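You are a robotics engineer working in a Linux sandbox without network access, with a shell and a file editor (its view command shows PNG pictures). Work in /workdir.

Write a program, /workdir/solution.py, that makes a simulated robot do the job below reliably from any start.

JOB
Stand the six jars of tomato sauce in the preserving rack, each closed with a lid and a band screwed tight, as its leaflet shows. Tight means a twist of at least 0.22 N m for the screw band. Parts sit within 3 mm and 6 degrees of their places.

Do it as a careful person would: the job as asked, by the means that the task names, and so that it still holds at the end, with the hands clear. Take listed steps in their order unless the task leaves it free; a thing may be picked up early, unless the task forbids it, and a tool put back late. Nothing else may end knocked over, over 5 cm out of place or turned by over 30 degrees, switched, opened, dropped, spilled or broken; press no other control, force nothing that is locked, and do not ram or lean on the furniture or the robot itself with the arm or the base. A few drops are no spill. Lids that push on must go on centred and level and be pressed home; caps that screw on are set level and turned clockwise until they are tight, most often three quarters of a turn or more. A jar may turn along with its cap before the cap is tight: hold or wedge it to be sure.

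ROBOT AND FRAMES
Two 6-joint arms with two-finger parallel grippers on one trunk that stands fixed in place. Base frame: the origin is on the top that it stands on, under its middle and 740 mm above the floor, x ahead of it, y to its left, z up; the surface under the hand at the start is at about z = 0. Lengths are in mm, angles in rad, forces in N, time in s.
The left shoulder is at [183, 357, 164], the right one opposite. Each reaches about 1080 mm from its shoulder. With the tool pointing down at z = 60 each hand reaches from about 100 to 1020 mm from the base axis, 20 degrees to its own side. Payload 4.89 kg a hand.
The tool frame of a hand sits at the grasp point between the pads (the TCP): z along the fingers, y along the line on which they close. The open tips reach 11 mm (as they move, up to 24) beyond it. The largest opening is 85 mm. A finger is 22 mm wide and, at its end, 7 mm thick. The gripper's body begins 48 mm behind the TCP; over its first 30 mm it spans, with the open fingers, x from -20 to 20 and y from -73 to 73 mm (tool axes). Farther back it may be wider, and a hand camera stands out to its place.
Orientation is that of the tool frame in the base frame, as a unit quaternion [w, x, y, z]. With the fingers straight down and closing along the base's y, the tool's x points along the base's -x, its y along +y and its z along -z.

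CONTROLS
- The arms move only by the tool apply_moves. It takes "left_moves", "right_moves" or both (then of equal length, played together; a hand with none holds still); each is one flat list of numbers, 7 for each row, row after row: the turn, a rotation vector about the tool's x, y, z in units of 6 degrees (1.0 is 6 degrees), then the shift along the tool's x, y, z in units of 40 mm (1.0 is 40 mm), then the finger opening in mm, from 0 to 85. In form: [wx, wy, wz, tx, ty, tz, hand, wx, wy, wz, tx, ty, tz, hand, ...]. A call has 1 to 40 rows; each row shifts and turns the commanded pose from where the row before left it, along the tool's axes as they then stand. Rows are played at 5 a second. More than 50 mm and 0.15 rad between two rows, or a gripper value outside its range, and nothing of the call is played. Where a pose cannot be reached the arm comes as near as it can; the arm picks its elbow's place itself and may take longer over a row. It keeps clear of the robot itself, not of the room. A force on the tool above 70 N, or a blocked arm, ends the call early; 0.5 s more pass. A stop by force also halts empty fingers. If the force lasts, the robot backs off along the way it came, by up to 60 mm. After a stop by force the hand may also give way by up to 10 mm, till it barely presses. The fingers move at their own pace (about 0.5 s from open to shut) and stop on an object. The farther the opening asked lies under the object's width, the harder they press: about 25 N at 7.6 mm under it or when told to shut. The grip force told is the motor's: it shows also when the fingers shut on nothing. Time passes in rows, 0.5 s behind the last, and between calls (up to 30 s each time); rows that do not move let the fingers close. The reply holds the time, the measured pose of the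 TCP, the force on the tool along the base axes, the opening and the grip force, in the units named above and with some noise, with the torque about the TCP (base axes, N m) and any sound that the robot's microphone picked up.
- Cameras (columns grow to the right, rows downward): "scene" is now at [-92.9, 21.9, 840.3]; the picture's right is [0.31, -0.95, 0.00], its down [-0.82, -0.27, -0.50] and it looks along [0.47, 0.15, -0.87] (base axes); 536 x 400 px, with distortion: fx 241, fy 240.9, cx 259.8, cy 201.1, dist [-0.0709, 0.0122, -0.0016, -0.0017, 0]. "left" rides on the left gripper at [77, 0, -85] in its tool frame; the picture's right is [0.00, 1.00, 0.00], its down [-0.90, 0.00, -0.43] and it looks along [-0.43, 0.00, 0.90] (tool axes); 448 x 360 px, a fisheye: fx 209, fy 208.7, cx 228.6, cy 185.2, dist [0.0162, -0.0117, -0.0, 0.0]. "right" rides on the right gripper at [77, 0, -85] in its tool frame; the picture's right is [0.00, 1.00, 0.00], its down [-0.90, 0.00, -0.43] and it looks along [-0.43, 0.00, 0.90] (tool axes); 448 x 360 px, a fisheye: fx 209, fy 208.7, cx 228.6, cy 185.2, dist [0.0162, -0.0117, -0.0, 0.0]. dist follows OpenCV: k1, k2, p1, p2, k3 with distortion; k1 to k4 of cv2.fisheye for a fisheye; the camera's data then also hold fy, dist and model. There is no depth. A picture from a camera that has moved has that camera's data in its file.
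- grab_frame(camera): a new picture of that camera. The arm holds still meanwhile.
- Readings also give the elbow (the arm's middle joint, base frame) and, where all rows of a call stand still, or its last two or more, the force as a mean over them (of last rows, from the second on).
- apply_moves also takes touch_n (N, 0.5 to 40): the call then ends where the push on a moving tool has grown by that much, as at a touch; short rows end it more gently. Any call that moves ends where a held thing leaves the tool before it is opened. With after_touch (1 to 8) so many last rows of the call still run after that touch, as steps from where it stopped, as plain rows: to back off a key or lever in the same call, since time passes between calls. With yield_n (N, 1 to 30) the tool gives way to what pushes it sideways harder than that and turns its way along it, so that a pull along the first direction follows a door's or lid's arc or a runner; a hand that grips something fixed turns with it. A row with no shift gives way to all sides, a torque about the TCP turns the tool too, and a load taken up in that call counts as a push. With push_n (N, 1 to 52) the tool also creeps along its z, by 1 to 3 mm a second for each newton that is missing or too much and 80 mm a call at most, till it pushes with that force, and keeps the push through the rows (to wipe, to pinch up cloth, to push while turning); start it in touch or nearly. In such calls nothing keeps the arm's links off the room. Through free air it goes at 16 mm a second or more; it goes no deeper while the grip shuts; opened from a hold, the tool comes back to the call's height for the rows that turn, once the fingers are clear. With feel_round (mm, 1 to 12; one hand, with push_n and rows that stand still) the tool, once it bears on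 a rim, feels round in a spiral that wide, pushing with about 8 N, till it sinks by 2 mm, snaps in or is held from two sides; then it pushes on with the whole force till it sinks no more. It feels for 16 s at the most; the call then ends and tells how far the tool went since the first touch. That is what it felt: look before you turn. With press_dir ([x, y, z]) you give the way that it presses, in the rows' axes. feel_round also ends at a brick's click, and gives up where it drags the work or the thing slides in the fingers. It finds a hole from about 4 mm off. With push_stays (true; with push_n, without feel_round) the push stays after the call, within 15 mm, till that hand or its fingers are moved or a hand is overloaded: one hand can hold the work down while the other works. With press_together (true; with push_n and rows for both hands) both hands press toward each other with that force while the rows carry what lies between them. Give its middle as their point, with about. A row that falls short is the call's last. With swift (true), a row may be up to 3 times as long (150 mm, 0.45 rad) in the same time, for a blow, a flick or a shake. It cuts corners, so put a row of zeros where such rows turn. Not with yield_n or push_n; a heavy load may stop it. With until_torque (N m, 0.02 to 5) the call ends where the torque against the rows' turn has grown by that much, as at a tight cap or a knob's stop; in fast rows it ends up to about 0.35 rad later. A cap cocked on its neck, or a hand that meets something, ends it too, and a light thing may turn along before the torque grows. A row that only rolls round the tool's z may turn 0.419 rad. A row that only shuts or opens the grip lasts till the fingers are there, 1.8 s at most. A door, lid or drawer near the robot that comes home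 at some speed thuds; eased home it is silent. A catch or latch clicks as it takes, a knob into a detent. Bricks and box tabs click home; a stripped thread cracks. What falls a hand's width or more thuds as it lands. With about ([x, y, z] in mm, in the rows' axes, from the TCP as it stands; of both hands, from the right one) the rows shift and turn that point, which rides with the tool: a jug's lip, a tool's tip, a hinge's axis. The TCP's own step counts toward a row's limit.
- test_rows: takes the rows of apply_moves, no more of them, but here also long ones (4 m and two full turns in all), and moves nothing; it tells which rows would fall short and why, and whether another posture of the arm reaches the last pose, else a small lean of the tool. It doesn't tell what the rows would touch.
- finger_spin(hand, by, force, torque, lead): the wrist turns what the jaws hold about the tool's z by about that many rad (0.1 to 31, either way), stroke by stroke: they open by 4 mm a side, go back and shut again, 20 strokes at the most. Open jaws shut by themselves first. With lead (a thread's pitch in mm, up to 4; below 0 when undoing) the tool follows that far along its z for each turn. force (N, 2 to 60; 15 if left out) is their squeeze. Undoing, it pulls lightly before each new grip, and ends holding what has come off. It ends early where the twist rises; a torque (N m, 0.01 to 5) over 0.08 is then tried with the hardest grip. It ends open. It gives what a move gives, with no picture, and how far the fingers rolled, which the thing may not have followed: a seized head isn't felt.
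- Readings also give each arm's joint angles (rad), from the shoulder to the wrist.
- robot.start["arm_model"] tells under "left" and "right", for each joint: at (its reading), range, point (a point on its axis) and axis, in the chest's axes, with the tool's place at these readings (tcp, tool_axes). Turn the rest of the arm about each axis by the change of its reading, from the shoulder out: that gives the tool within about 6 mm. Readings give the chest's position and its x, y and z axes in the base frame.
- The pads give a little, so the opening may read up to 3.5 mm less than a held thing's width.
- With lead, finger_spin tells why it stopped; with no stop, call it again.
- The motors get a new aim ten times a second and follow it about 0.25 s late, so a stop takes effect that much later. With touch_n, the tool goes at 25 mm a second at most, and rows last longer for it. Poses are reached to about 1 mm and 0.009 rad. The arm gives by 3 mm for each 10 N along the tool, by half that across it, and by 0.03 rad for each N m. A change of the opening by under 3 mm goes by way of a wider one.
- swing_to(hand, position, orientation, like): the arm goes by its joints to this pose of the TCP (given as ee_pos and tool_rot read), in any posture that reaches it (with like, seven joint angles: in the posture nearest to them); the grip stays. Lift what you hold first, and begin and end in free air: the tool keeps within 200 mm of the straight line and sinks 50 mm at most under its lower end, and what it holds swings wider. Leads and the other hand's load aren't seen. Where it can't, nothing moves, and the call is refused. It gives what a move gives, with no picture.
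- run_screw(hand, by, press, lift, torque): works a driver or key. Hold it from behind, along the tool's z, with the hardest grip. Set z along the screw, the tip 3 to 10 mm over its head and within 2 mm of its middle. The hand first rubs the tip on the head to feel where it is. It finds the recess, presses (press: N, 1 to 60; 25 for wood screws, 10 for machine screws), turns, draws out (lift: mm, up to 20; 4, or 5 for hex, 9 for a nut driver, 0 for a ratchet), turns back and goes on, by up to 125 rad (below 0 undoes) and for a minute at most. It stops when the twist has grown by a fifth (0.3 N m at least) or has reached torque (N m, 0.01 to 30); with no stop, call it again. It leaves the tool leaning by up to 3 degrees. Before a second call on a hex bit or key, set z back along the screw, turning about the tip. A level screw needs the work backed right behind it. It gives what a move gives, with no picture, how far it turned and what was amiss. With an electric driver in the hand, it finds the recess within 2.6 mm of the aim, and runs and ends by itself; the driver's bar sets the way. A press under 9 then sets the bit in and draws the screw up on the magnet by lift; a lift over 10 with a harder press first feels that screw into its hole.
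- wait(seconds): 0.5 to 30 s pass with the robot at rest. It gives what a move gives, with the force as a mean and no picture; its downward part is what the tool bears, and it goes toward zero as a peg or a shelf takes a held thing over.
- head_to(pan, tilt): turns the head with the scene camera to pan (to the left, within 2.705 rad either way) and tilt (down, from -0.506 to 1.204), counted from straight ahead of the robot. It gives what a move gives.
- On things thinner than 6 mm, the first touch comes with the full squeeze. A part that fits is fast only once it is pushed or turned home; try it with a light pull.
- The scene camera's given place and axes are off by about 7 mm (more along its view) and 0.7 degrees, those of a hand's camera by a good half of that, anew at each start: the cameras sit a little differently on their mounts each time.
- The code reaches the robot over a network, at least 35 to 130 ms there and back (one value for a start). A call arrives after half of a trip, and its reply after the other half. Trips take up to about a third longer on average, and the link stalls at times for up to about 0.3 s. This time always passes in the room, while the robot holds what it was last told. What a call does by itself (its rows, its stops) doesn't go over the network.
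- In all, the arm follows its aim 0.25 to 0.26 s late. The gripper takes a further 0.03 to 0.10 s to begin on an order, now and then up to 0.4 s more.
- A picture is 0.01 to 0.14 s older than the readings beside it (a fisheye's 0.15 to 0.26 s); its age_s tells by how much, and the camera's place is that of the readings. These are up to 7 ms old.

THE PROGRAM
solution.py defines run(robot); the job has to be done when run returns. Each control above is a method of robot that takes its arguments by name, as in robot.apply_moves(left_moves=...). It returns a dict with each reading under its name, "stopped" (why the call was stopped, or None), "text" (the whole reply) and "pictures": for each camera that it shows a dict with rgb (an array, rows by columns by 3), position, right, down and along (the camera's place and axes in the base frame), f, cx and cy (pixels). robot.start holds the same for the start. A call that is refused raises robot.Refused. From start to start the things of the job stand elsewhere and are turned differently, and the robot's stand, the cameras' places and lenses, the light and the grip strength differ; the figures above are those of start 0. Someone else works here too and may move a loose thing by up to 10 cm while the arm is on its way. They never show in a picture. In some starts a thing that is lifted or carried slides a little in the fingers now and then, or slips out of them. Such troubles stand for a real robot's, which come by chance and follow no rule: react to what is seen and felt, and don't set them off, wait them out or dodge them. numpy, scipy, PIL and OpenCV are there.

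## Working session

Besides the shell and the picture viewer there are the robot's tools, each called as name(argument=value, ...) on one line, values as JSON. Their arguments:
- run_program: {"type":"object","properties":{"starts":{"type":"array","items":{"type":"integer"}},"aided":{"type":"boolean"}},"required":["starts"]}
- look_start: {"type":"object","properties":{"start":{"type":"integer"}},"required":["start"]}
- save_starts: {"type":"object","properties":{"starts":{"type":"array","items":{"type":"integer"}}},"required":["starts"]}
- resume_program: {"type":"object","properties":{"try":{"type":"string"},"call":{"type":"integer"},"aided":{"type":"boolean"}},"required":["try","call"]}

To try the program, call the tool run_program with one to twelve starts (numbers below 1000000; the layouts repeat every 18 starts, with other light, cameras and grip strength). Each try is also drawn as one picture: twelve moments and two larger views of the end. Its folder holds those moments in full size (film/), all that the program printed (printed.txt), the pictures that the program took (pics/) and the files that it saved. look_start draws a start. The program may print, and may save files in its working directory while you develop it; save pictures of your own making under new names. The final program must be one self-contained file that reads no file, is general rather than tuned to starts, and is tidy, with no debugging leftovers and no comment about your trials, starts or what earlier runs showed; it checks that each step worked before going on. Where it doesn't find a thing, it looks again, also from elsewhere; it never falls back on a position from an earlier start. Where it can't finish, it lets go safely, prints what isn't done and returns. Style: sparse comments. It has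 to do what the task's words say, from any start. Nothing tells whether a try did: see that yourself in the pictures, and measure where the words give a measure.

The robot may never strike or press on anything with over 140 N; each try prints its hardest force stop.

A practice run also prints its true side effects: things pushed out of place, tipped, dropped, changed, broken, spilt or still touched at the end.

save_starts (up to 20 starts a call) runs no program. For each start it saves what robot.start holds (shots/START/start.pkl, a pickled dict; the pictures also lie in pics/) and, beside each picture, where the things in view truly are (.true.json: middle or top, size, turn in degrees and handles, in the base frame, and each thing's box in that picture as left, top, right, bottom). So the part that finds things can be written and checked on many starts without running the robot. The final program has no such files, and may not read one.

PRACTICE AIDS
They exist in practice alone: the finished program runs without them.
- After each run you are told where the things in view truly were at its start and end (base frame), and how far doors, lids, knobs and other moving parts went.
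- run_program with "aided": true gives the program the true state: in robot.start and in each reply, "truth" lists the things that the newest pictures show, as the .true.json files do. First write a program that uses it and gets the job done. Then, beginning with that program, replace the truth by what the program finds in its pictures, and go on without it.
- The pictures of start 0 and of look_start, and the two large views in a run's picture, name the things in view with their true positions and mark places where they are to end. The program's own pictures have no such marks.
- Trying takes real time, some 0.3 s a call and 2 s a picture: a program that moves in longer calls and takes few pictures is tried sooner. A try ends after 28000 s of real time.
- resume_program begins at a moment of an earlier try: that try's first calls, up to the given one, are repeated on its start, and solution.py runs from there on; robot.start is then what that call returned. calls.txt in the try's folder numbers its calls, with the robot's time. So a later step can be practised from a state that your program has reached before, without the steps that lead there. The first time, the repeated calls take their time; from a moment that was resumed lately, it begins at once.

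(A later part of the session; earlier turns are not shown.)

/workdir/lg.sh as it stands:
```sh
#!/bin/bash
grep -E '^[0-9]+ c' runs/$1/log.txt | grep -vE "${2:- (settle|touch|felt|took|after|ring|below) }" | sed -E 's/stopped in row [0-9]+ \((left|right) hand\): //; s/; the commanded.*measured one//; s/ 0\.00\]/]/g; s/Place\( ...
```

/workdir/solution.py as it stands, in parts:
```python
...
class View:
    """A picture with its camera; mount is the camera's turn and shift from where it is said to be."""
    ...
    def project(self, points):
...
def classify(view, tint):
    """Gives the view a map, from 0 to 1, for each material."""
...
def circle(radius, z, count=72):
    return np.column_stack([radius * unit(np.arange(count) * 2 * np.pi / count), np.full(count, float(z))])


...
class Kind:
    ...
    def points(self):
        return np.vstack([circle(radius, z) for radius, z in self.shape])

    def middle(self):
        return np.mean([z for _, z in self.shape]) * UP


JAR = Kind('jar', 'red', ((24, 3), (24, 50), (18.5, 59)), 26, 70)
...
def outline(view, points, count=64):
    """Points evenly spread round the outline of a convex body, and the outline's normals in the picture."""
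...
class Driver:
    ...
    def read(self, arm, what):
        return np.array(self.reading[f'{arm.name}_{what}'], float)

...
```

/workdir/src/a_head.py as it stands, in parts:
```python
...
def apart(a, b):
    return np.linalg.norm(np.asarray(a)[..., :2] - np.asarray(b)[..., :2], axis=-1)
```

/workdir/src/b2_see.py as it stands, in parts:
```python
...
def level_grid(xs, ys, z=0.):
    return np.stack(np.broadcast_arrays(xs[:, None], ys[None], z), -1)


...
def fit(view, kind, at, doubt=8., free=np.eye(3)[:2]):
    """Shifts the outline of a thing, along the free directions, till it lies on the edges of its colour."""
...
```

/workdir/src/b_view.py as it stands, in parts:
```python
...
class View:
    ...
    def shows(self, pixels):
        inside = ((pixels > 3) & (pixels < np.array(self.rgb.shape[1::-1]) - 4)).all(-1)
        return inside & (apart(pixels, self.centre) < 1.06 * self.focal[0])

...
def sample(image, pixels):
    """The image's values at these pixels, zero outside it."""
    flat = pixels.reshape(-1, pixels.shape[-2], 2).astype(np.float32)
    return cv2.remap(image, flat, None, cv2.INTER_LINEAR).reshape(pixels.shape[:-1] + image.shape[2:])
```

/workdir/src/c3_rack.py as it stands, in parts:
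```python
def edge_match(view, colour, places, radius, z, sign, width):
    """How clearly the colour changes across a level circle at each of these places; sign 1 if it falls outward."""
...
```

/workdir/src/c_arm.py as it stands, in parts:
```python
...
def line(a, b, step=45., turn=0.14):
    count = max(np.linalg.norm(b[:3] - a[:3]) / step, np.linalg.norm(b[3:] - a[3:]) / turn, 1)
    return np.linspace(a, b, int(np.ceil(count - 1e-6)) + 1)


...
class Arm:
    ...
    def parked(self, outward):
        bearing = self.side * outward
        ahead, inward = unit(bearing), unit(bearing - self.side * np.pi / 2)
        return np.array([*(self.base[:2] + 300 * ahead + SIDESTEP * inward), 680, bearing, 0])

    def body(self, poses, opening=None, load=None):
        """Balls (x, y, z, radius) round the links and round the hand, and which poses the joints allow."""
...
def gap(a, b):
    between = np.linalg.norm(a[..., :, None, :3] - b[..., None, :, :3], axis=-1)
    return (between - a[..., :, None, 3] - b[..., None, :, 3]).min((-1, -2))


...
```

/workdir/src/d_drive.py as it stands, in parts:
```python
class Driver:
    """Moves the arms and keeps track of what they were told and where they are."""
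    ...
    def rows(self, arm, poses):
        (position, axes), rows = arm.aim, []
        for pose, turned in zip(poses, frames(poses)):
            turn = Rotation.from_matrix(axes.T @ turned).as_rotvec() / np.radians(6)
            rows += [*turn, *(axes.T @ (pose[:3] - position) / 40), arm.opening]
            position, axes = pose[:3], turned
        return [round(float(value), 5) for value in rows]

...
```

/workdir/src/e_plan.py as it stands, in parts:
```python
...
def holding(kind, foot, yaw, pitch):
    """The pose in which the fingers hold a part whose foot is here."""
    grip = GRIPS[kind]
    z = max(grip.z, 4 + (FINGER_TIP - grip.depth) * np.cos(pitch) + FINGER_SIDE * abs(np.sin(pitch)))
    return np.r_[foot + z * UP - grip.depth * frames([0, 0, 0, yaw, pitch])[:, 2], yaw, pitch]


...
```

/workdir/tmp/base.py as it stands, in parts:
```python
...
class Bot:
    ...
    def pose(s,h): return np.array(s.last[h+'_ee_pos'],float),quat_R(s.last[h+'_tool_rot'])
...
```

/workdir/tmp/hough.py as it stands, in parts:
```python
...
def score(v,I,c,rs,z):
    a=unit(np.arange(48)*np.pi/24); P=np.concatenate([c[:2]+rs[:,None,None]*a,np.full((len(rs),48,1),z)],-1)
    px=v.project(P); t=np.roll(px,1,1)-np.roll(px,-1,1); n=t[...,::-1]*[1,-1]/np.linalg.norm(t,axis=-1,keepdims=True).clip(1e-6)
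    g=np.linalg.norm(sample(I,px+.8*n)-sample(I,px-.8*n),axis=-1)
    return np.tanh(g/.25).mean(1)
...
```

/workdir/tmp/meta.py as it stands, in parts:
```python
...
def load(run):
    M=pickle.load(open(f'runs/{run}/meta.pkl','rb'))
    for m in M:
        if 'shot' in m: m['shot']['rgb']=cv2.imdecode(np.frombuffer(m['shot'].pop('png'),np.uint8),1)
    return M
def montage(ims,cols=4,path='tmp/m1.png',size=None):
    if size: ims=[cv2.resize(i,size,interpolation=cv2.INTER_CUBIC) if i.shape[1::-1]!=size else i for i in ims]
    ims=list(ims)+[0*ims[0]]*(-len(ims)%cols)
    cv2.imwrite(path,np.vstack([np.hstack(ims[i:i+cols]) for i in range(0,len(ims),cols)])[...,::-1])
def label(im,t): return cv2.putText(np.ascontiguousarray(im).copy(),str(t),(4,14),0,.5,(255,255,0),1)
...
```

```bash
cd /workdir && python3 - <<'E'
import re,glob,numpy as np
for f in sorted(glob.glob('runs/020_*/log.txt')):
    A=[];B=[];trig=0;base=[]
    L=[l for l in open(f) if ' twist ' in l]
    for p,l in zip(L,L[1:]):
        w=l.split(); v=[np.array(list(map(float,x.split()))) for x in re.findall(r'\[([^\]]*)\]',l)]
        if w[5]=='0.5':
            base.append(float(re.findall(r'\[([^\]]*)\]',p)[0].split()[2]))
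            if w[-1]=='None': A.append(v[0][2])
            else: trig+=1
    if base: print(f[5:16],'n',len(base),'trig',trig,'base %.2f'%np.mean(base),'read mean %.3f sd %.3f min %.2f'%(np.mean(A),np.std(A),np.min(A)) if A else '')
E
for r in 19 21 22 24 26 27 29 30 33; do echo == $r; ./lg.sh 020_start$r " (settle|after|measure|locate|twist) " | grep -B2 -E 'TROUBLE (a jar|the lid|the jar|no place|the band|.*reach)' | grep -v '^--' | head -9| cut -c1-140; done
```

```text
020_start22 n 11 trig 0 base 0.11 read mean 0.255 sd 0.022 min 0.23
020_start24 n 29 trig 1 base 0.10 read mean 0.270 sd 0.054 min 0.04
020_start26 n 3 trig 3 base 0.02 
020_start28 n 18 trig 0 base 0.11 read mean 0.273 sd 0.044 min 0.19
020_start29 n 16 trig 0 base 0.11 read mean 0.287 sd 0.035 min 0.22
020_start30 n 20 trig 1 base 0.10 read mean 0.307 sd 0.047 min 0.17
020_start31 n 20 trig 0 base 0.12 read mean 0.277 sd 0.041 min 0.19
020_start32 n 64 trig 4 base 0.10 read mean 0.279 sd 0.044 min 0.17
020_start33 n 13 trig 2 base 0.09 read mean 0.307 sd 0.045 min 0.24
== 19
108 c85 p11 transfer left 0 5.08 [230.02 606.36 62.00 2.09] [132.69, 177.21 slot=4)
116 c89 p12 pick jar [230.02 606.36 -0.00] ([1.47 -5.19] 0.234 [0.49 -4.83])
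116 c89 p12 TROUBLE a jar is no longer where it was
159 c123 p20 transfer left 0 6.58 [230.06 606.48 62.00 2.09] [131.88, 177.19 slot=4)
169 c129 p21 pick jar [230.06 606.48 -0.00] ([1.53 -5.36] 0.266 [0.59 -4.87])
169 c129 p21 TROUBLE a jar is no longer where it was
213 c163 p29 transfer left 0 6.58 [229.65 606.54 62.00 2.09] [132.45, 176.98 slot=4)
223 c169 p30 pick jar [229.65 606.54 -0.00] ([2.57 -4.79] 0.25 [1.22 -4.25])
223 c169 p30 TROUBLE a jar is no longer where it was
== 21
187 c145 p17 transfer right -0.9 18.2 [71.95 290.99 59.55 2.09 -0.65] [240.63, -32.7  slot=3)
197 c151 p18 pick jar [68.32 297.28 -0.00] ([-1.76 2.54] 0.438 [-1.44 1.82])
201 c154 p18 TROUBLE the right arm was stopped: right hand out of reach, approached as far as the arm can
251 c194 p27 transfer right -0.9 18.1 [70.98 291.65 59.55 2.09 -0.65] [240.71, -34.1  slot=3)
262 c200 p28 pick jar [67.35 297.94 -0.00] ([-1.05 1.79] 0.391 [-1.70 1.73])
262 c200 p28 TROUBLE a jar is no longer where it was
307 c237 p37 transfer right -0.9 17.3 [71.18 291.34 59.55 2.09 -0.65] [240.59, -33.92 slot=3)
318 c243 p38 pick jar [67.55 297.62 -0.00] ([-0.63 2.32] 0.406 [-1.08 1.95])
321 c246 p38 TROUBLE the right arm was stopped: right hand out of reach, approached as far as the arm can
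== 22
153 c111 p13 transfer right 0 4.99 [215.19 249.77 62.00 2.36] [267.09,  11.75 slot=4)
156 c115 p14 pick jar [215.19 249.77 -0.00] ([-0.39 -0.68] 0.391 [-1.21 -0.91])
156 c115 p14 TROUBLE a jar is no longer where it was
340 c258 p32 pick lid [232.72 -76.39] ([0.74 0.52] 1 [0.46 0.14])
347 c264 p32 took 28.9 0.1 [0.30 -0.40 0.20] [0.21 0.00 30.00]
347 c264 p32 TROUBLE the lid is not held as it should be
== 24
410 c329 p30 pick lid [148.17 -238.90] ([-0.62 0.18] 1 [0.54 1.28])
416 c335 p30 took 42.6 30.6 [-0.50 -0.10 0.50] [-2.68 0.00 30.17]
417 c336 p30 TROUBLE the lid is not held as it should be
== 26
42 c34 p7 transfer right 0 3.02 [452.62 173.86 62.00 0.79] [287.83, 196.44 slot=0)
51 c38 p8 pick jar [452.62 173.86 -0.00] None
51 c38 p8 TROUBLE a jar is no longer where it was
153 c122 p21 transfer right 0 4.87 [347.64 396.64 62.00 1.05] [215.47, 101.98 slot=4)
158 c126 p22 pick jar [347.64 396.64 -0.00] ([-0.52 0.18] 0.391 [0.13 -0.17])
158 c126 p22 TROUBLE a jar is no longer where it was
204 c163 p31 transfer right 0 4.88 [347.50 396.66 62.00 1.05] [215.76, 100.77 slot=4)
211 c167 p32 pick jar [347.50 396.66 -0.00] ([-0.51 0.23] 0.359 [-0.01 -0.10])
211 c167 p32 TROUBLE a jar is no longer where it was
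== 27
106 c90 p12 pick jar [425.27 284.84 -0.00] ([-0.16 -0.42] 0.875 [-0.89 -0.59])
113 c97 p12 took 51.9 34.6 [-0.40 -0.40] [-0.14 -0.00 61.40]
120 c102 p13 TROUBLE the jar is not held as it should be
== 29
74 c57 p9 transfer right 0 4.03 [375.12 382.48 62.00 1.31] [448.59,  96.85 slot=1)
78 c61 p10 pick jar [375.12 382.48 -0.00] ([-0.46 -0.06] 0.375 [-0.33 -0.57])
78 c61 p10 TROUBLE a jar is no longer where it was
160 c123 p21 transfer left 0 5.28 [170.39 219.26 62.00 0.52] [331.5 ,  26.11 slot=4)
169 c129 p22 pick jar [170.39 219.26 -0.00] None
169 c129 p22 TROUBLE a jar is no longer where it was
== 30
133 c106 p13 transfer left 0 5.98 [414.26 400.80 62.00 0.26] [300.13, -31.95 slot=4)
144 c112 p14 pick jar [414.26 400.80 -0.00] None
144 c112 p14 TROUBLE a jar is no longer where it was
338 c241 p34 seat 3 [240.80 3.57 63.55 -2.82 0.65] [240.80 3.57 93.55 -2.82 0.65] False
347 c246 p35 rack found [312.56 26.62] 18.5
347 c246 p35 TROUBLE no place in the rack is found for the jar
== 33
270 c201 p21 touch T [433.50 4.70 102.70] [-0.40 1.60 0.40]
270 c201 p21 lowered 3.8 [2.17 -4.34 3.80]
270 c201 p21 TROUBLE the lid does not go into its place
```

```bash
cd /workdir && cat > tmp/pk.py <<'E'
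import sys,os; sys.path.insert(0,'tmp'); from meta import *
src=open('solution.py').read(); os.chdir('tmp'); exec(src); os.chdir('..')
note=lambda *a:None
def vw(m):
    v=View(m['shot'],m['mount']); classify(v,m['tint']); return v
if __name__=='__main__':
    ims=[]
    for a in sys.argv[1:]:
        r,i,x,y=a.split(','); m=load(r if '_' in r else '020_start'+r)[int(i)]; v=vw(m); at=np.array([float(x),float(y),0])
        c=v.project(at+JAR.middle()).astype(int); 
        im=np.pad(v.rgb,((80,80),(80,80),(0,0)))[c[1]:c[1]+160,c[0]:c[0]+160]; red=np.pad(v.maps['red'],80)[c[1]:c[1]+160,c[0]:c[0]+160]
        im=cv2.resize(im,(320,320)); red=cv2.resize(np.dstack([red*255]*3).astype(np.uint8),(320,320))
        for p in (v.project(outline(v,at+JAR.points())[0])-c+80)*2: cv2.circle(red,tuple(p.astype(int)),1,(0,255,0))
        ims+=[label(im,a),red]
    montage(ims,4)
E
python3 tmp/pk.py 19,12,231,606 21,18,68,298 22,14,216,250 26,8,453,174 26,22,347,397 29,10,375,383 29,22,171,219 30,14,415,401
```

```text
(no output)
```

View /workdir/tmp/m1.png

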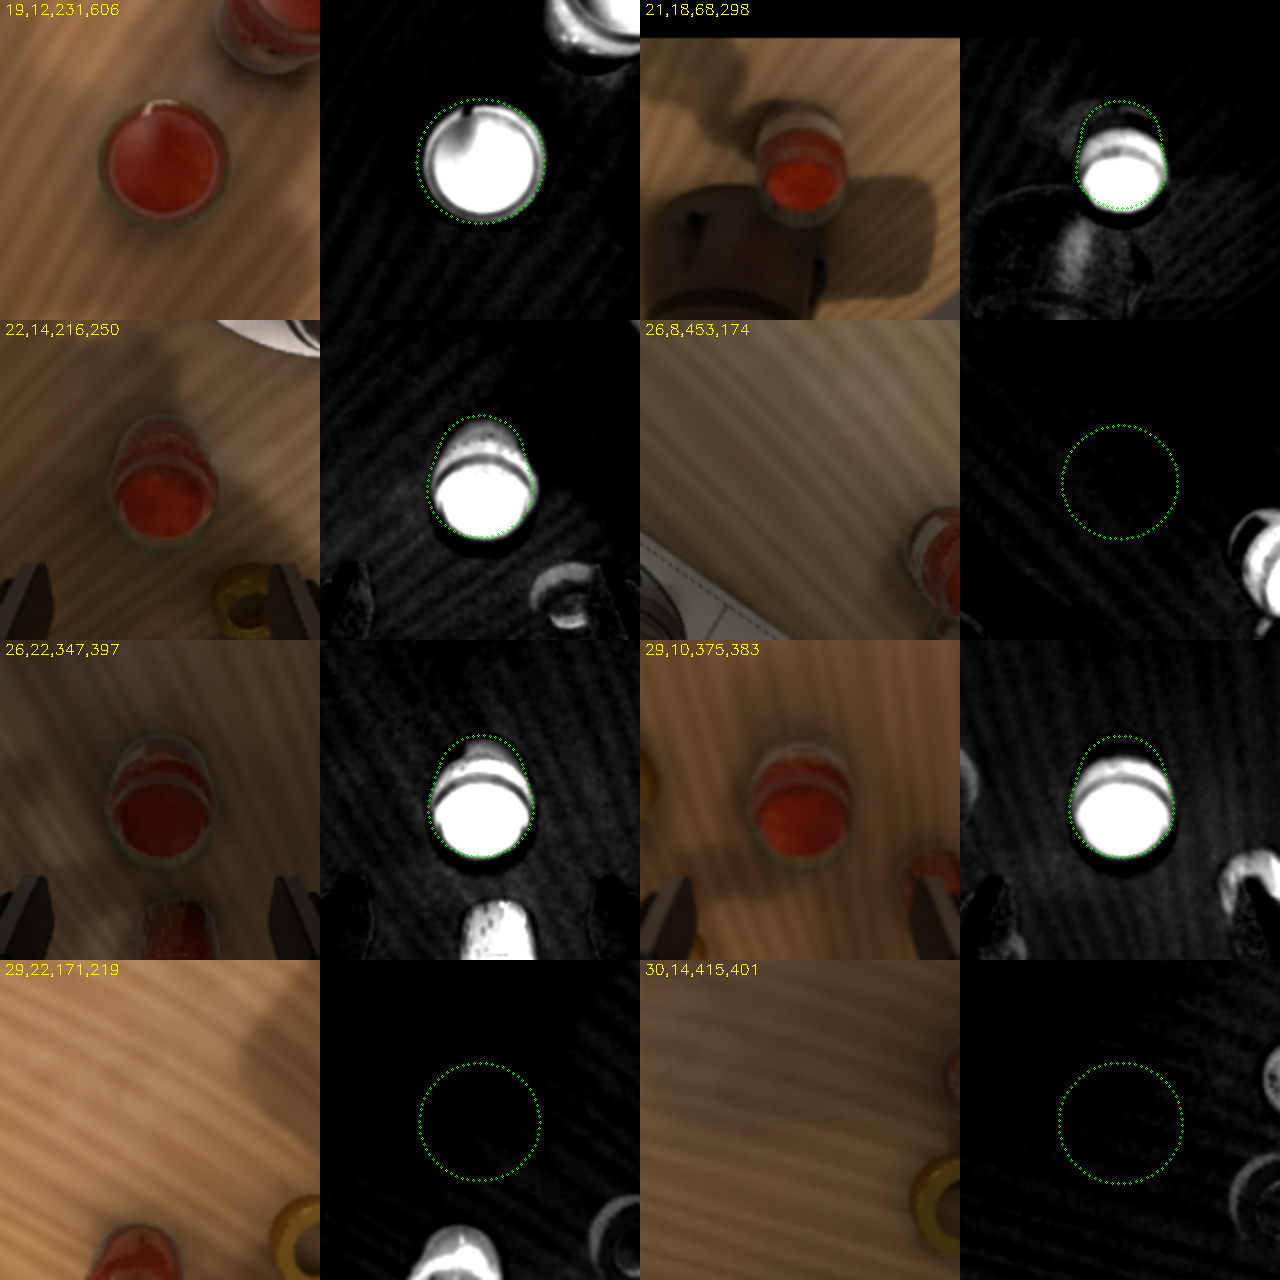

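```bash
cd /workdir && cat > tmp/pk2.py <<'E'
import sys; sys.path.insert(0,'tmp'); from pk import *
import glob,re,itertools
def views():
    f='tmp/pickviews.pkl'
    if os.path.exists(f): return pickle.load(open(f,'rb'))
    out=[]
    for d in sorted(glob.glob('runs/01[34]_*')+glob.glob('runs/020_*')):
        M=load(d[5:])
        for l in open(d+'/log.txt'):
            w=l.split()
            if len(w)>4 and w[3]=='pick':
                m=M[int(w[2][1:])]; at=np.array(list(map(float,re.search(r'\[([^\]]*)\]',l).group(1).split())))
                c=np.array([t['centre'][:2] for t in m['truth'] if {'jar':'sauce'}.get(w[4],w[4]) in t['name']]+[[9999,9999]])
                t=c[apart(c,at).argmin()]
                out.append((d[5:]+':'+w[2],w[4],at,t,{k:m[k] for k in('shot','mount','tint')}))
    pickle.dump(out,open(f,'wb')); return out
def search(score,at,reach=7.):
    S=[]
    for steps in (np.arange(-reach,reach+.1,.7),np.linspace(-.8,.8,9)):
        P=at+level_grid(steps,steps).reshape(-1,3); S.append(score(P)); at=P[S[-1].argmax()]
    return at,S[1].max(),S[1].max()-np.median(S[0])
def hull_match(v,kind,P,colour,width):
    rim,n=outline(v,P.mean(0)+kind.points(),48); px=v.project(P[:,None]+rim-P.mean(0))
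    return (np.tanh((sample(v.maps[colour],px-width*n)-sample(v.maps[colour],px+width*n))/.25)*v.shows(px)).mean(-1)
if __name__=='__main__':
    V=[(n,at,t,vw(m)) for n,k,at,t,m in views() if k=='jar']
    here=np.array([apart(at,t)<7 for n,at,t,v in V]); print(len(V),here.sum())
    def rep(name,f):
        R=[f(v,at) for n,at,t,v in V]; e=np.array([apart(r[0],t) for r,(n,at,t,v) in zip(R,V)])[here]; s=np.array([r[1] for r in R]); u=np.array([r[2] for r in R])
        print(name,'err',np.percentile(e,[50,90,100]).round(2),'score',np.percentile(s[here],[0,5,50]).round(2),'absent',s[~here].max().round(2),'sure',u[here].min().round(2),u[~here].max().round(2),V[np.flatnonzero(here)[e.argmax()]][0])
    def old(v,at):
        s=fit(v,JAR,at,7); return (s.at,s.support,0) if s else (at,0,0)
    rep('old',old)
    for col,w in (('sauce',.8),('sauce',1.5),('red',1.5),('red',2.5)):
        rep(f'hull {col} {w}',lambda v,at:search(lambda P:hull_match(v,JAR,P,col,w),at))
        rep(f'circ {col} {w}',lambda v,at:search(lambda P:edge_match(v,col,P,23.8,51,1,w),at))
        rep(f'both {col} {w}',lambda v,at:search(lambda P:(edge_match(v,col,P,23.8,51,1,w)+hull_match(v,JAR,P,col,w))/2,at))
E
python3 tmp/pk2.py
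```

```text
125 121
old err [1.01 2.08 5.01] score [0.22 0.38 0.75] absent 0.0 sure 0 0 020_start19:p21
hull sauce 0.8 err [0.9  1.67 2.74] score [0.42 0.45 0.61] absent 0.01 sure 0.35 0.02 020_start21:p18
circ sauce 0.8 err [1.   1.92 4.38] score [0.4  0.42 0.6 ] absent 0.02 sure 0.27 0.02 020_start21:p28
both sauce 0.8 err [0.94 1.62 2.89] score [0.4  0.43 0.6 ] absent 0.01 sure 0.31 0.02 020_start21:p28
hull sauce 1.5 err [0.94 1.64 2.83] score [0.56 0.58 0.82] absent 0.02 sure 0.41 0.03 013_start2:p28
circ sauce 1.5 err [1.05 2.   4.2 ] score [0.56 0.59 0.81] absent 0.02 sure 0.31 0.03 020_start21:p48
both sauce 1.5 err [0.94 1.65 2.63] score [0.55 0.56 0.81] absent 0.02 sure 0.35 0.03 020_start21:p28
hull red 1.5 err [0.88 1.63 2.47] score [0.64 0.67 0.87] absent 0.02 sure 0.33 0.02 013_start2:p28
circ red 1.5 err [1.17 1.98 3.36] score [0.65 0.76 0.89] absent 0.02 sure 0.34 0.02 020_start26:p48
both red 1.5 err [0.97 1.6  2.38] score [0.64 0.75 0.87] absent 0.02 sure 0.33 0.02 020_start31:p20
hull red 2.5 err [1.16 2.12 4.21] score [0.69 0.71 0.96] absent 0.02 sure 0.3 0.02 013_start2:p28
circ red 2.5 err [1.31 2.45 4.53] score [0.72 0.87 0.97] absent 0.02 sure 0.36 0.02 020_start24:p16
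both red 2.5 err [1.02 1.96 2.72] score [0.71 0.82 0.96] absent 0.02 sure 0.34 0.02 014_start5:p13
```

```bash
cd /workdir && ./lg.sh 020_start26 " (settle|after|locate|twist|survey) " | grep -B13 -A4 'TROUBLE the band does' | cut -c1-150; echo; ./lg.sh 020_start27 " (settle|after|locate|twist|survey) " | tail -14 | head -9| cut -c1-150; echo;  ./lg.sh 020_start30 " (settle|after|twist|survey) " | grep -B9 -A1 'TROUBLE no place' | cut -c1-150; echo; for r in 32 33; do ./lg.sh 020_start$r " (settle|after|locate|survey) " | grep -B3 -A1 'passed its limit' | cut -c1-150; done; echo; ./lg.sh 020_start33 " (settle|after|locate|twist|survey) " | grep -B9 -A3 'TROUBLE the lid does' | cut -c1-150; grep -h ' survey ' runs/020_*/log.txt | awk '$1<60' | cut -d' ' -f5,11-14 | tr '\n' ';'
```

```text
843 c624 p76 touch T [292.40 190.60 108.90] [0.40 -0.10 1.90]
843 c624 p76 band top 85.4 5.8 [0.52 0.04]
852 c630 p76 STOPPED the torque grew by the amount asked
856 c632 p76 STOPPED the held thing left the tool
856 c632 p76 TROUBLE the left arm was stopped: the held thing left the tool
902 c668 p84 transfer left 0 7.5 [478.26 582.88 34.00 0.79] [239.06, 234.87 slot=1)
912 c674 p85 pick band [478.26 582.88] ([0.36 1.76] 0.953 [0.62 0.64])
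918 c679 p85 took 50.9 27.8 [0.10 -0.10 0.80] [0.38 -0.00 33.90]
924 c684 p86 held ([-2.41 0.10] 0.938)
924 c684 p86 measure 0.013 0.475 [0.50 0.50]
924 c684 p86 seat 1 [239.06 234.87 103.00 0.07] [282.92 286.84 131.00 0.07] ([0.50 0.50] [0.56 0.37])
932 c690 p86 touch T [240.00 235.90 100.00] [0.60 -0.60 1.30]
932 c690 p86 lowered -2.9 [0.06 0.50 -2.90]
932 c690 p86 TROUBLE the band does not go into its place
958 c713 p86 end real 1430.4 cpu 44.2

70 c58 p9 lowered 0.403 [0.09 0.06 0.40]
73 c60 p9 transfer right 0 3.55 [453.31 190.08 62.00 -0.52] [397.05,  65.04 slot=0)
78 c64 p10 pick jar [453.31 190.08 -0.00] ([-1.21 -0.78] 0.875 [-1.91 -0.70])
86 c72 p10 took 51.3 34.5 [-0.90 0.30 1.80] [0.50 0.00 62.39]
90 c77 p11 held ([-1.20 -0.15] 0.547)
90 c77 p11 measure 0.00463 0.633 [0.00 -0.40]
90 c77 p11 seat 0 [397.05 65.04 66.00 -0.09] [448.50 109.50 96.00 -0.09] ([0.00 -0.40] [-0.03 -0.31])
99 c84 p11 touch T [397.80 64.10 66.80] [-0.20 0.20 -3.10]
99 c84 p11 lowered 0.405 [0.25 -0.49 0.41]

321 c232 p32 measure 0.0171 0.161 [7.80 -3.10]
321 c232 p32 seat 3 [241.08 3.75 63.55 -2.82 0.65] [241.08 3.75 93.55 -2.82 0.65] False
329 c237 p33 locate 1.23 0.328 2.74 (0.208 0.293 0.329 0.577 0.251 0.0321)
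329 c237 p33 rack found [312.65 27.61] 18.5
338 c241 p34 held ([0.29 0.44] 0.422)
338 c241 p34 measure 0.0175 0.207 [-6.10 6.50]
338 c241 p34 seat 3 [240.80 3.57 63.55 -2.82 0.65] [240.80 3.57 93.55 -2.82 0.65] False
347 c246 p35 locate 0.624 0.359 2.78 (0.247 0.282 0.295 0.513 0.249 0.0273)
347 c246 p35 rack found [312.56 26.62] 18.5
347 c246 p35 TROUBLE no place in the rack is found for the jar
355 c252 p35 touch T [435.30 -94.90 60.30] [0.80 0.10 -2.30]


232 c181 p20 pick lid [390.81 -119.12] ([0.18 0.90] 1 [-0.01 -0.21])
241 c189 p20 took 42.1 28.9 [-0.10 -0.40 1.10] [0.10 0.00 30.90]
246 c194 p21 held ([1.48 -0.21] 0.484)
246 c194 p21 measure 0.0255 0.729 [-0.40 0.30]
246 c194 p21 seat 5 [431.72 8.54 98.50 -0.66] [485.30 -33.32 118.50 -0.66] ([-0.46 0.56] [0.26 0.10])
252 c199 p21 touch T [431.40 8.20 102.40] [0.20 -0.30 1.30]
269 c200 p21 felt None ((2.1 -2.8 0.1))
270 c201 p21 touch T [433.50 4.70 102.70] [-0.40 1.60 0.40]
270 c201 p21 lowered 3.8 [2.17 -4.34 3.80]
270 c201 p21 TROUBLE the lid does not go into its place
274 c204 p21 STOPPED the held thing left the tool
274 c204 p21 TROUBLE the left arm was stopped: the held thing left the tool
319 c240 p29 transfer right 0 3.64 [503.22 -55.75 30.50 -0.26] [433.93,   6.64 slot=5)
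8 -25 (6 6 6);8 19.5 (6 6 6);8 24.5 (6 6 6);8 26 (6 6 6);8 23 (6 6 6);8 25 (6 6 6);8 22.5 (6 6 6);8 -28.5 (6 6 6);8 20.5 (6 6 6);8 26 (6 6 6);8 26 (6 6 6);8 22 (6 6 6);
```

```bash
cd /workdir && for r in runs/020_*; do ./lg.sh ${r#runs/} " (settle|after|locate|twist|survey|measure) " | awk -v r=${r#runs/020_} '/ took /{t=$1; k=1} / (lowered|transfer) /{k=0} /TROUBLE .*(left the tool|not held)/{if(k) print r, $2,$3, $1-t, "s after took", kind, substr($0,index($0,"TROUBLE"),50); k=0} / pick /{kind=$5} / held /{h=$0} / lowered /{if($5>1.6||$5<-1.6) print r,$2,kind,"lowered",$5,$6,$7, substr(h,index(h,"held"))}'; done | grep -v 'band lowered [45]'; grep -h ' took ' runs/020_*/log.txt | wc -l
```

```text
start22 c264 p32 0 s after took lid TROUBLE the lid is not held as it should be
start24 c178 jar lowered 6.57 [-0.24 -1.18 held ([1.94 -2.60] 0.141)
start24 c336 p30 1 s after took lid TROUBLE the lid is not held as it should be
start24 c427 band lowered 2.2 [0.27 0.82 held ([0.26 -0.33] 0.859)
start26 c247 jar lowered 5.7 [0.85 -0.84 held ([5.95 -1.36] 0.25)
start26 c690 band lowered -2.9 [0.06 0.50 held ([-2.41 0.10] 0.938)
start27 c102 p13 7 s after took jar TROUBLE the jar is not held as it should be
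start33 c201 lid lowered 3.8 [2.17 -4.34 held ([1.48 -0.21] 0.484)
144
```

```bash
cd /workdir && grep -h STOPPED runs/020_start3[23]/log.txt | sed -E 's/.*hand\): //' | cut -c1-70 | sort | uniq -c; grep -iE 'force|stop' runs/020_start33/calls.txt | head -5; grep -h ' twist ' runs/020_start3[23]/log.txt | awk '{gsub(/\]/,"",$12); if ($12>58) print}' | head; ./lg.sh 020_start27 " (settle|after|locate|twist|survey) " | grep -E ' c(9[7-9]|10[0-9]) ' | cut -c1-140; grep -hE ' measure ' runs/020_*/log.txt runs/014_*/log.txt | awk '{print $6}' | sort -n | head -22 | tr '\n' ' '; cat > tmp/t7.py <<'E'
import sys; sys.path.insert(0,'tmp'); from pk import *
R=Arm('right',[60,-420]); L=Arm('left',[60,420]); R.opening=70
idle=np.concatenate(L.body(L.parked(-.9)[None])[:2],1)
for z in (135,115,90,59.5):
    p=np.array([[70.2,293.5,z,2.09,-.65]]); l,h,a=R.body(p); w=l[0,-1,:3]; bend=l[0,-4,:3]
    print(z,a,'span',np.linalg.norm(bend-[60,-420,164]).round(),'gap',gap(np.concatenate([l,h],1),idle).round(),gap(h,l[:,:19]).round())
M=load('020_start21'); m=M[19]; 
E
python3 tmp/t7.py; grep -A1 -B6 'out of reach' runs/020_start21/log.txt | head -12 | cut -c1-200
```

```text
      2 it sank and bears again, or is held from two sides; the commanded pose
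      3 the force on the tool passed its limit at 70 N (the readings are from 
     70 the held thing left the tool; the commanded pose is now the measured o
      6 the torque grew by the amount asked; the commanded pose is now the mea
623 c501 p48 twist 52 0.5 [-0.11 0.01 0.07] [0.50 -0.30 8.00 [341.40 107.70 108.70] 26.5 the torque grew by
696 c550 p52 twist 52 0.5 [-0.30 0.14 0.23] [-2.00 -6.60 58.10 [289.40 212.00 107.40] 32.2 None
710 c562 p53 twist 52 0 [-0.50 0.08 0.00] [-3.10 -7.80 58.20 [289.70 211.20 107.50] 31.3 None
731 c578 p54 twist 52 0 [-0.35 0.06 0.05] [-0.60 -4.40 58.10 [289.90 212.80 107.80] 30.7 None
747 c591 p55 twist 52 0 [-0.39 0.12 -0.06] [-5.80 -8.70 60.30 [289.80 213.50 107.60] 32.1 None
968 c758 p78 twist 52 0.5 [-0.02 0.03 0.04] [0.80 -1.00 7.30 [291.10 210.70 108.20] 25.8 the torque grew by
1043 c808 p82 twist 52 0.3 [0.03 -0.07 -0.02] [0.10 -0.30 9.10 [347.40 168.50 108.40] 26.8 the force on the too
113 c97 p12 took 51.9 34.6 [-0.40 -0.40] [-0.14 -0.00 61.40]
120 c102 p13 TROUBLE the jar is not held as it should be
0.161 0.194 0.207 0.268 0.277 0.3 0.319 0.362 0.365 0.369 0.379 0.392 0.392 0.393 0.399 0.399 0.401 0.412 0.412 0.412 0.42 0.421 135 [ True] span 501.0 gap [30.] [125.]
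115 [ True] span 497.0 gap [37.] [124.]
90 [ True] span 492.0 gap [37.] [123.]
59.5 [ True] span 489.0 gap [30.] [121.]
179 c139 p17 seat 5 [362.61 -60.43 63.55 -0.71 0.65] [414.32 -104.60 93.55 -0.71 0.65] ([0.20 1.40 0.00] [-0.19 0.71])
182 c142 p17 settle [-0.25 -0.08 -0.35] [-0.25 -0.08 -0.35]
185 c143 p17 touch stopped in row 9 (left hand): the force on the tool changed by as much as was asked; the commanded pose now lies on the row's line, as far along as the tool got [362.30 -58.80 64.10
185 c143 p17 lowered 0.347 [-0.25 0.02 0.35]
187 c145 p17 transfer right -0.9 18.2 [71.95 290.99 59.55 2.09 -0.65] Place(at=array([240.63, -32.7 ,   0.  ]), slot=3)
197 c151 p18 pick jar [68.32 297.28 -0.00] ([-1.76 2.54 0.00] 0.438 [-1.44 1.82])
201 c154 p18 TROUBLE the right arm was stopped: right hand out of reach, approached as far as the arm can
251 c194 p27 locate 1.84 0.656 3.57 (0.144 0.262 0.411 0.119 0.231 0.315)
--
262 c200 p28 pick jar [67.35 297.94 -0.00] ([-1.05 1.79 0.00] 0.391 [-1.70 1.73])
262 c200 p28 TROUBLE a jar is no longer where it was
307 c237 p37 locate 1.41 0.656 3.66 (0.135 0.289 0.371 0.0705 0.325 0.287)
```

```bash
cd /workdir && grep -hE ' twist ' runs/020_start3[23]/log.txt | grep -B2 'the force on' | cut -c1-120; cd src; cat a_head.py b_view.py b2_see.py c_arm.py c2_bench.py c3_rack.py d_drive.py e_plan.py | grep -v '#dev$' > ../solution.py; cd ..; cat >> solution.py <<'E'
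def run(robot):
    robot.start['arm_model']={'left':{'point':[[60,420]]},'right':{'point':[[60,-420]]}}
    class W:
        start=dict(robot.wait(seconds=.5),arm_model=robot.start['arm_model'])
        test_rows=robot.test_rows
    d=Driver(W); L,R=d.arms; R.opening=70; L.opening=85; f=open('log.txt','w')
    idle=np.concatenate(L.body(L.pose[None])[:2],1); print(L.pose,R.pose,file=f)
    for pitch in (-.65,-.45,-.25,0,.45):
        for yaw in np.arange(.3,2.9,.26):
            p=holding(JAR,np.array([68,298,0.]),yaw,pitch)
            l,h,a=R.body(p[None]); g=gap(np.concatenate([l,h],1),idle)[0]
            if g<15: continue
            poses=np.vstack([line(R.pose,p,150,1.)[1:]])
            r=robot.test_rows(right_moves=d.rows(R,poses))
            print(pitch,'%.2f'%yaw,a[0],'gap %.0f'%g,len(poses),[(k[:60],str(v)[:100]) for k,v in r.items() if 'fall short' in k],file=f)
    print(r['text'],file=f); f.close()
E
```

```text
1040 c806 p82 twist 35 0 [-0.05 0.13 0.01] [-5.40 1.40 34.90] [347.00 169.00 107.30] 31.1 None
1042 c807 p82 twist 52 0 [-0.32 -0.12 0.03] [-3.30 -2.50 42.10] [346.90 169.00 106.00] 34.1 None
1043 c808 p82 twist 52 0.3 [0.03 -0.07 -0.02] [0.10 -0.30 9.10] [347.40 168.50 108.40] 26.8 the force on the too
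```

resume_program(try="020_start21", call=153)

```text
start 21: the program ran to its end; ended at 201 s after 11 calls; force stops 0; side effects: none; picture: runs/021_start21/film.png
truly, at the start (base frame, mm): preserving rack middle [305.0, -11.0, 52.0], turned -100.0 degrees; sauce jar middle [144.0, 168.0, 35.0], turned 156.0 degrees; jar lid middle [76.0, -97.0, 8.0], turned 150.0 degrees; sauce jar middle [68.0, 298.0, 35.0], turned 46.0 degrees; jar lid middle [278.0, -182.0, 8.0], turned -116.0 degrees; sauce jar middle [435.0, 444.0, 35.0], turned -115.0 degrees; jar lid middle [368.0, -167.0, 8.0], turned -84.0 degrees; sauce jar middle [155.0, 285.0, 35.0], turned -17.0 degrees; jar lid middle [78.0, -204.0, 8.0], turned 165.0 degrees; sauce jar middle [414.0, 179.0, 35.0], turned 8.0 degrees; jar lid middle [271.0, -364.0, 8.0], turned -54.0 degrees; sauce jar middle [444.0, 265.0, 35.0], turned -174.0 degrees; jar lid middle [358.0, -241.0, 8.0], turned -105.0 degrees; screw band middle [270.0, 419.0, 11.0], turned -149.0 degrees; screw band middle [309.0, 222.0, 11.0], turned -176.0 degrees; screw band middle [533.0, 281.0, 11.0], turned 132.0 degrees
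truly, at the end (base frame, mm): preserving rack middle [305.0, -11.0, 52.0], turned -100.0 degrees; sauce jar middle [252.0, 33.0, 39.0], turned 25.0 degrees; jar lid middle [76.0, -97.0, 8.0], turned 150.0 degrees; sauce jar middle [68.0, 298.0, 35.0], turned 46.0 degrees; jar lid middle [278.0, -182.0, 8.0], turned -116.0 degrees; sauce jar middle [293.0, -79.0, 39.0], turned 129.0 degrees; jar lid middle [368.0, -167.0, 8.0], turned -84.0 degrees; sauce jar middle [357.0, -54.0, 39.0], turned -12.0 degrees; jar lid middle [78.0, -204.0, 8.0], turned 165.0 degrees; sauce jar middle [318.0, 57.0, 39.0], turned 28.0 degrees; jar lid middle [271.0, -364.0, 8.0], turned -54.0 degrees; sauce jar middle [370.0, 13.0, 39.0], turned 132.0 degrees; jar lid middle [358.0, -241.0, 8.0], turned -105.0 degrees; screw band middle [270.0, 419.0, 11.0], turned -149.0 degrees; screw band middle [309.0, 222.0, 11.0], turned -176.0 degrees; screw band middle [533.0, 281.0, 11.0], turned 132.0 degrees
```

```bash
cd /workdir && cat runs/021_start21/log.txt runs/021_start21/printed.txt | cut -c1-210
```

```text
[ 1.39700000e+02  1.00500000e+02  6.79200000e+02 -9.00451977e-01
 -8.70675424e-04] [ 69.5        293.1        118.3          2.09992966  -0.64647903]
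-0.65 1.34 True gap 22 1 [('right hand would fall short', 'row 1 (row 1: the arm would meet the other arm; short by 15.0 mm and 0.192 rad; no clear posture rea')]
-0.65 1.60 True gap 37 1 []
-0.65 1.86 True gap 41 1 []
-0.65 2.12 True gap 31 1 [('right hand would fall short', "row 1 (row 1: the arm would meet the robot's body; short by 23.0 mm and 0.0 rad; no clear posture re")]
-0.65 2.38 True gap 22 1 [('right hand would fall short', "row 1 (row 1: the arm would meet the robot's body; short by 27.0 mm and 0.122 rad; no clear posture ")]
-0.45 1.34 True gap 15 1 [('right hand would fall short', 'row 1 (row 1: the arm would meet the other arm; short by 29.0 mm and 0.384 rad; no clear posture rea')]
-0.45 1.60 True gap 26 1 []
-0.45 1.86 True gap 26 1 []
-0.45 2.12 True gap 27 1 [('right hand would fall short', "row 1 (row 1: the arm would meet the robot's body; short by 24.0 mm and 0.087 rad; no clear posture ")]
-0.45 2.38 True gap 21 1 [('right hand would fall short', "row 1 (row 1: the arm would meet the robot's body; short by 26.0 mm and 0.157 rad; no clear posture ")]
right hand would fall short: row 1 (row 1: the arm would meet the robot's body; short by 26.0 mm and 0.157 rad; no clear posture reaches the last pose from here)
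```

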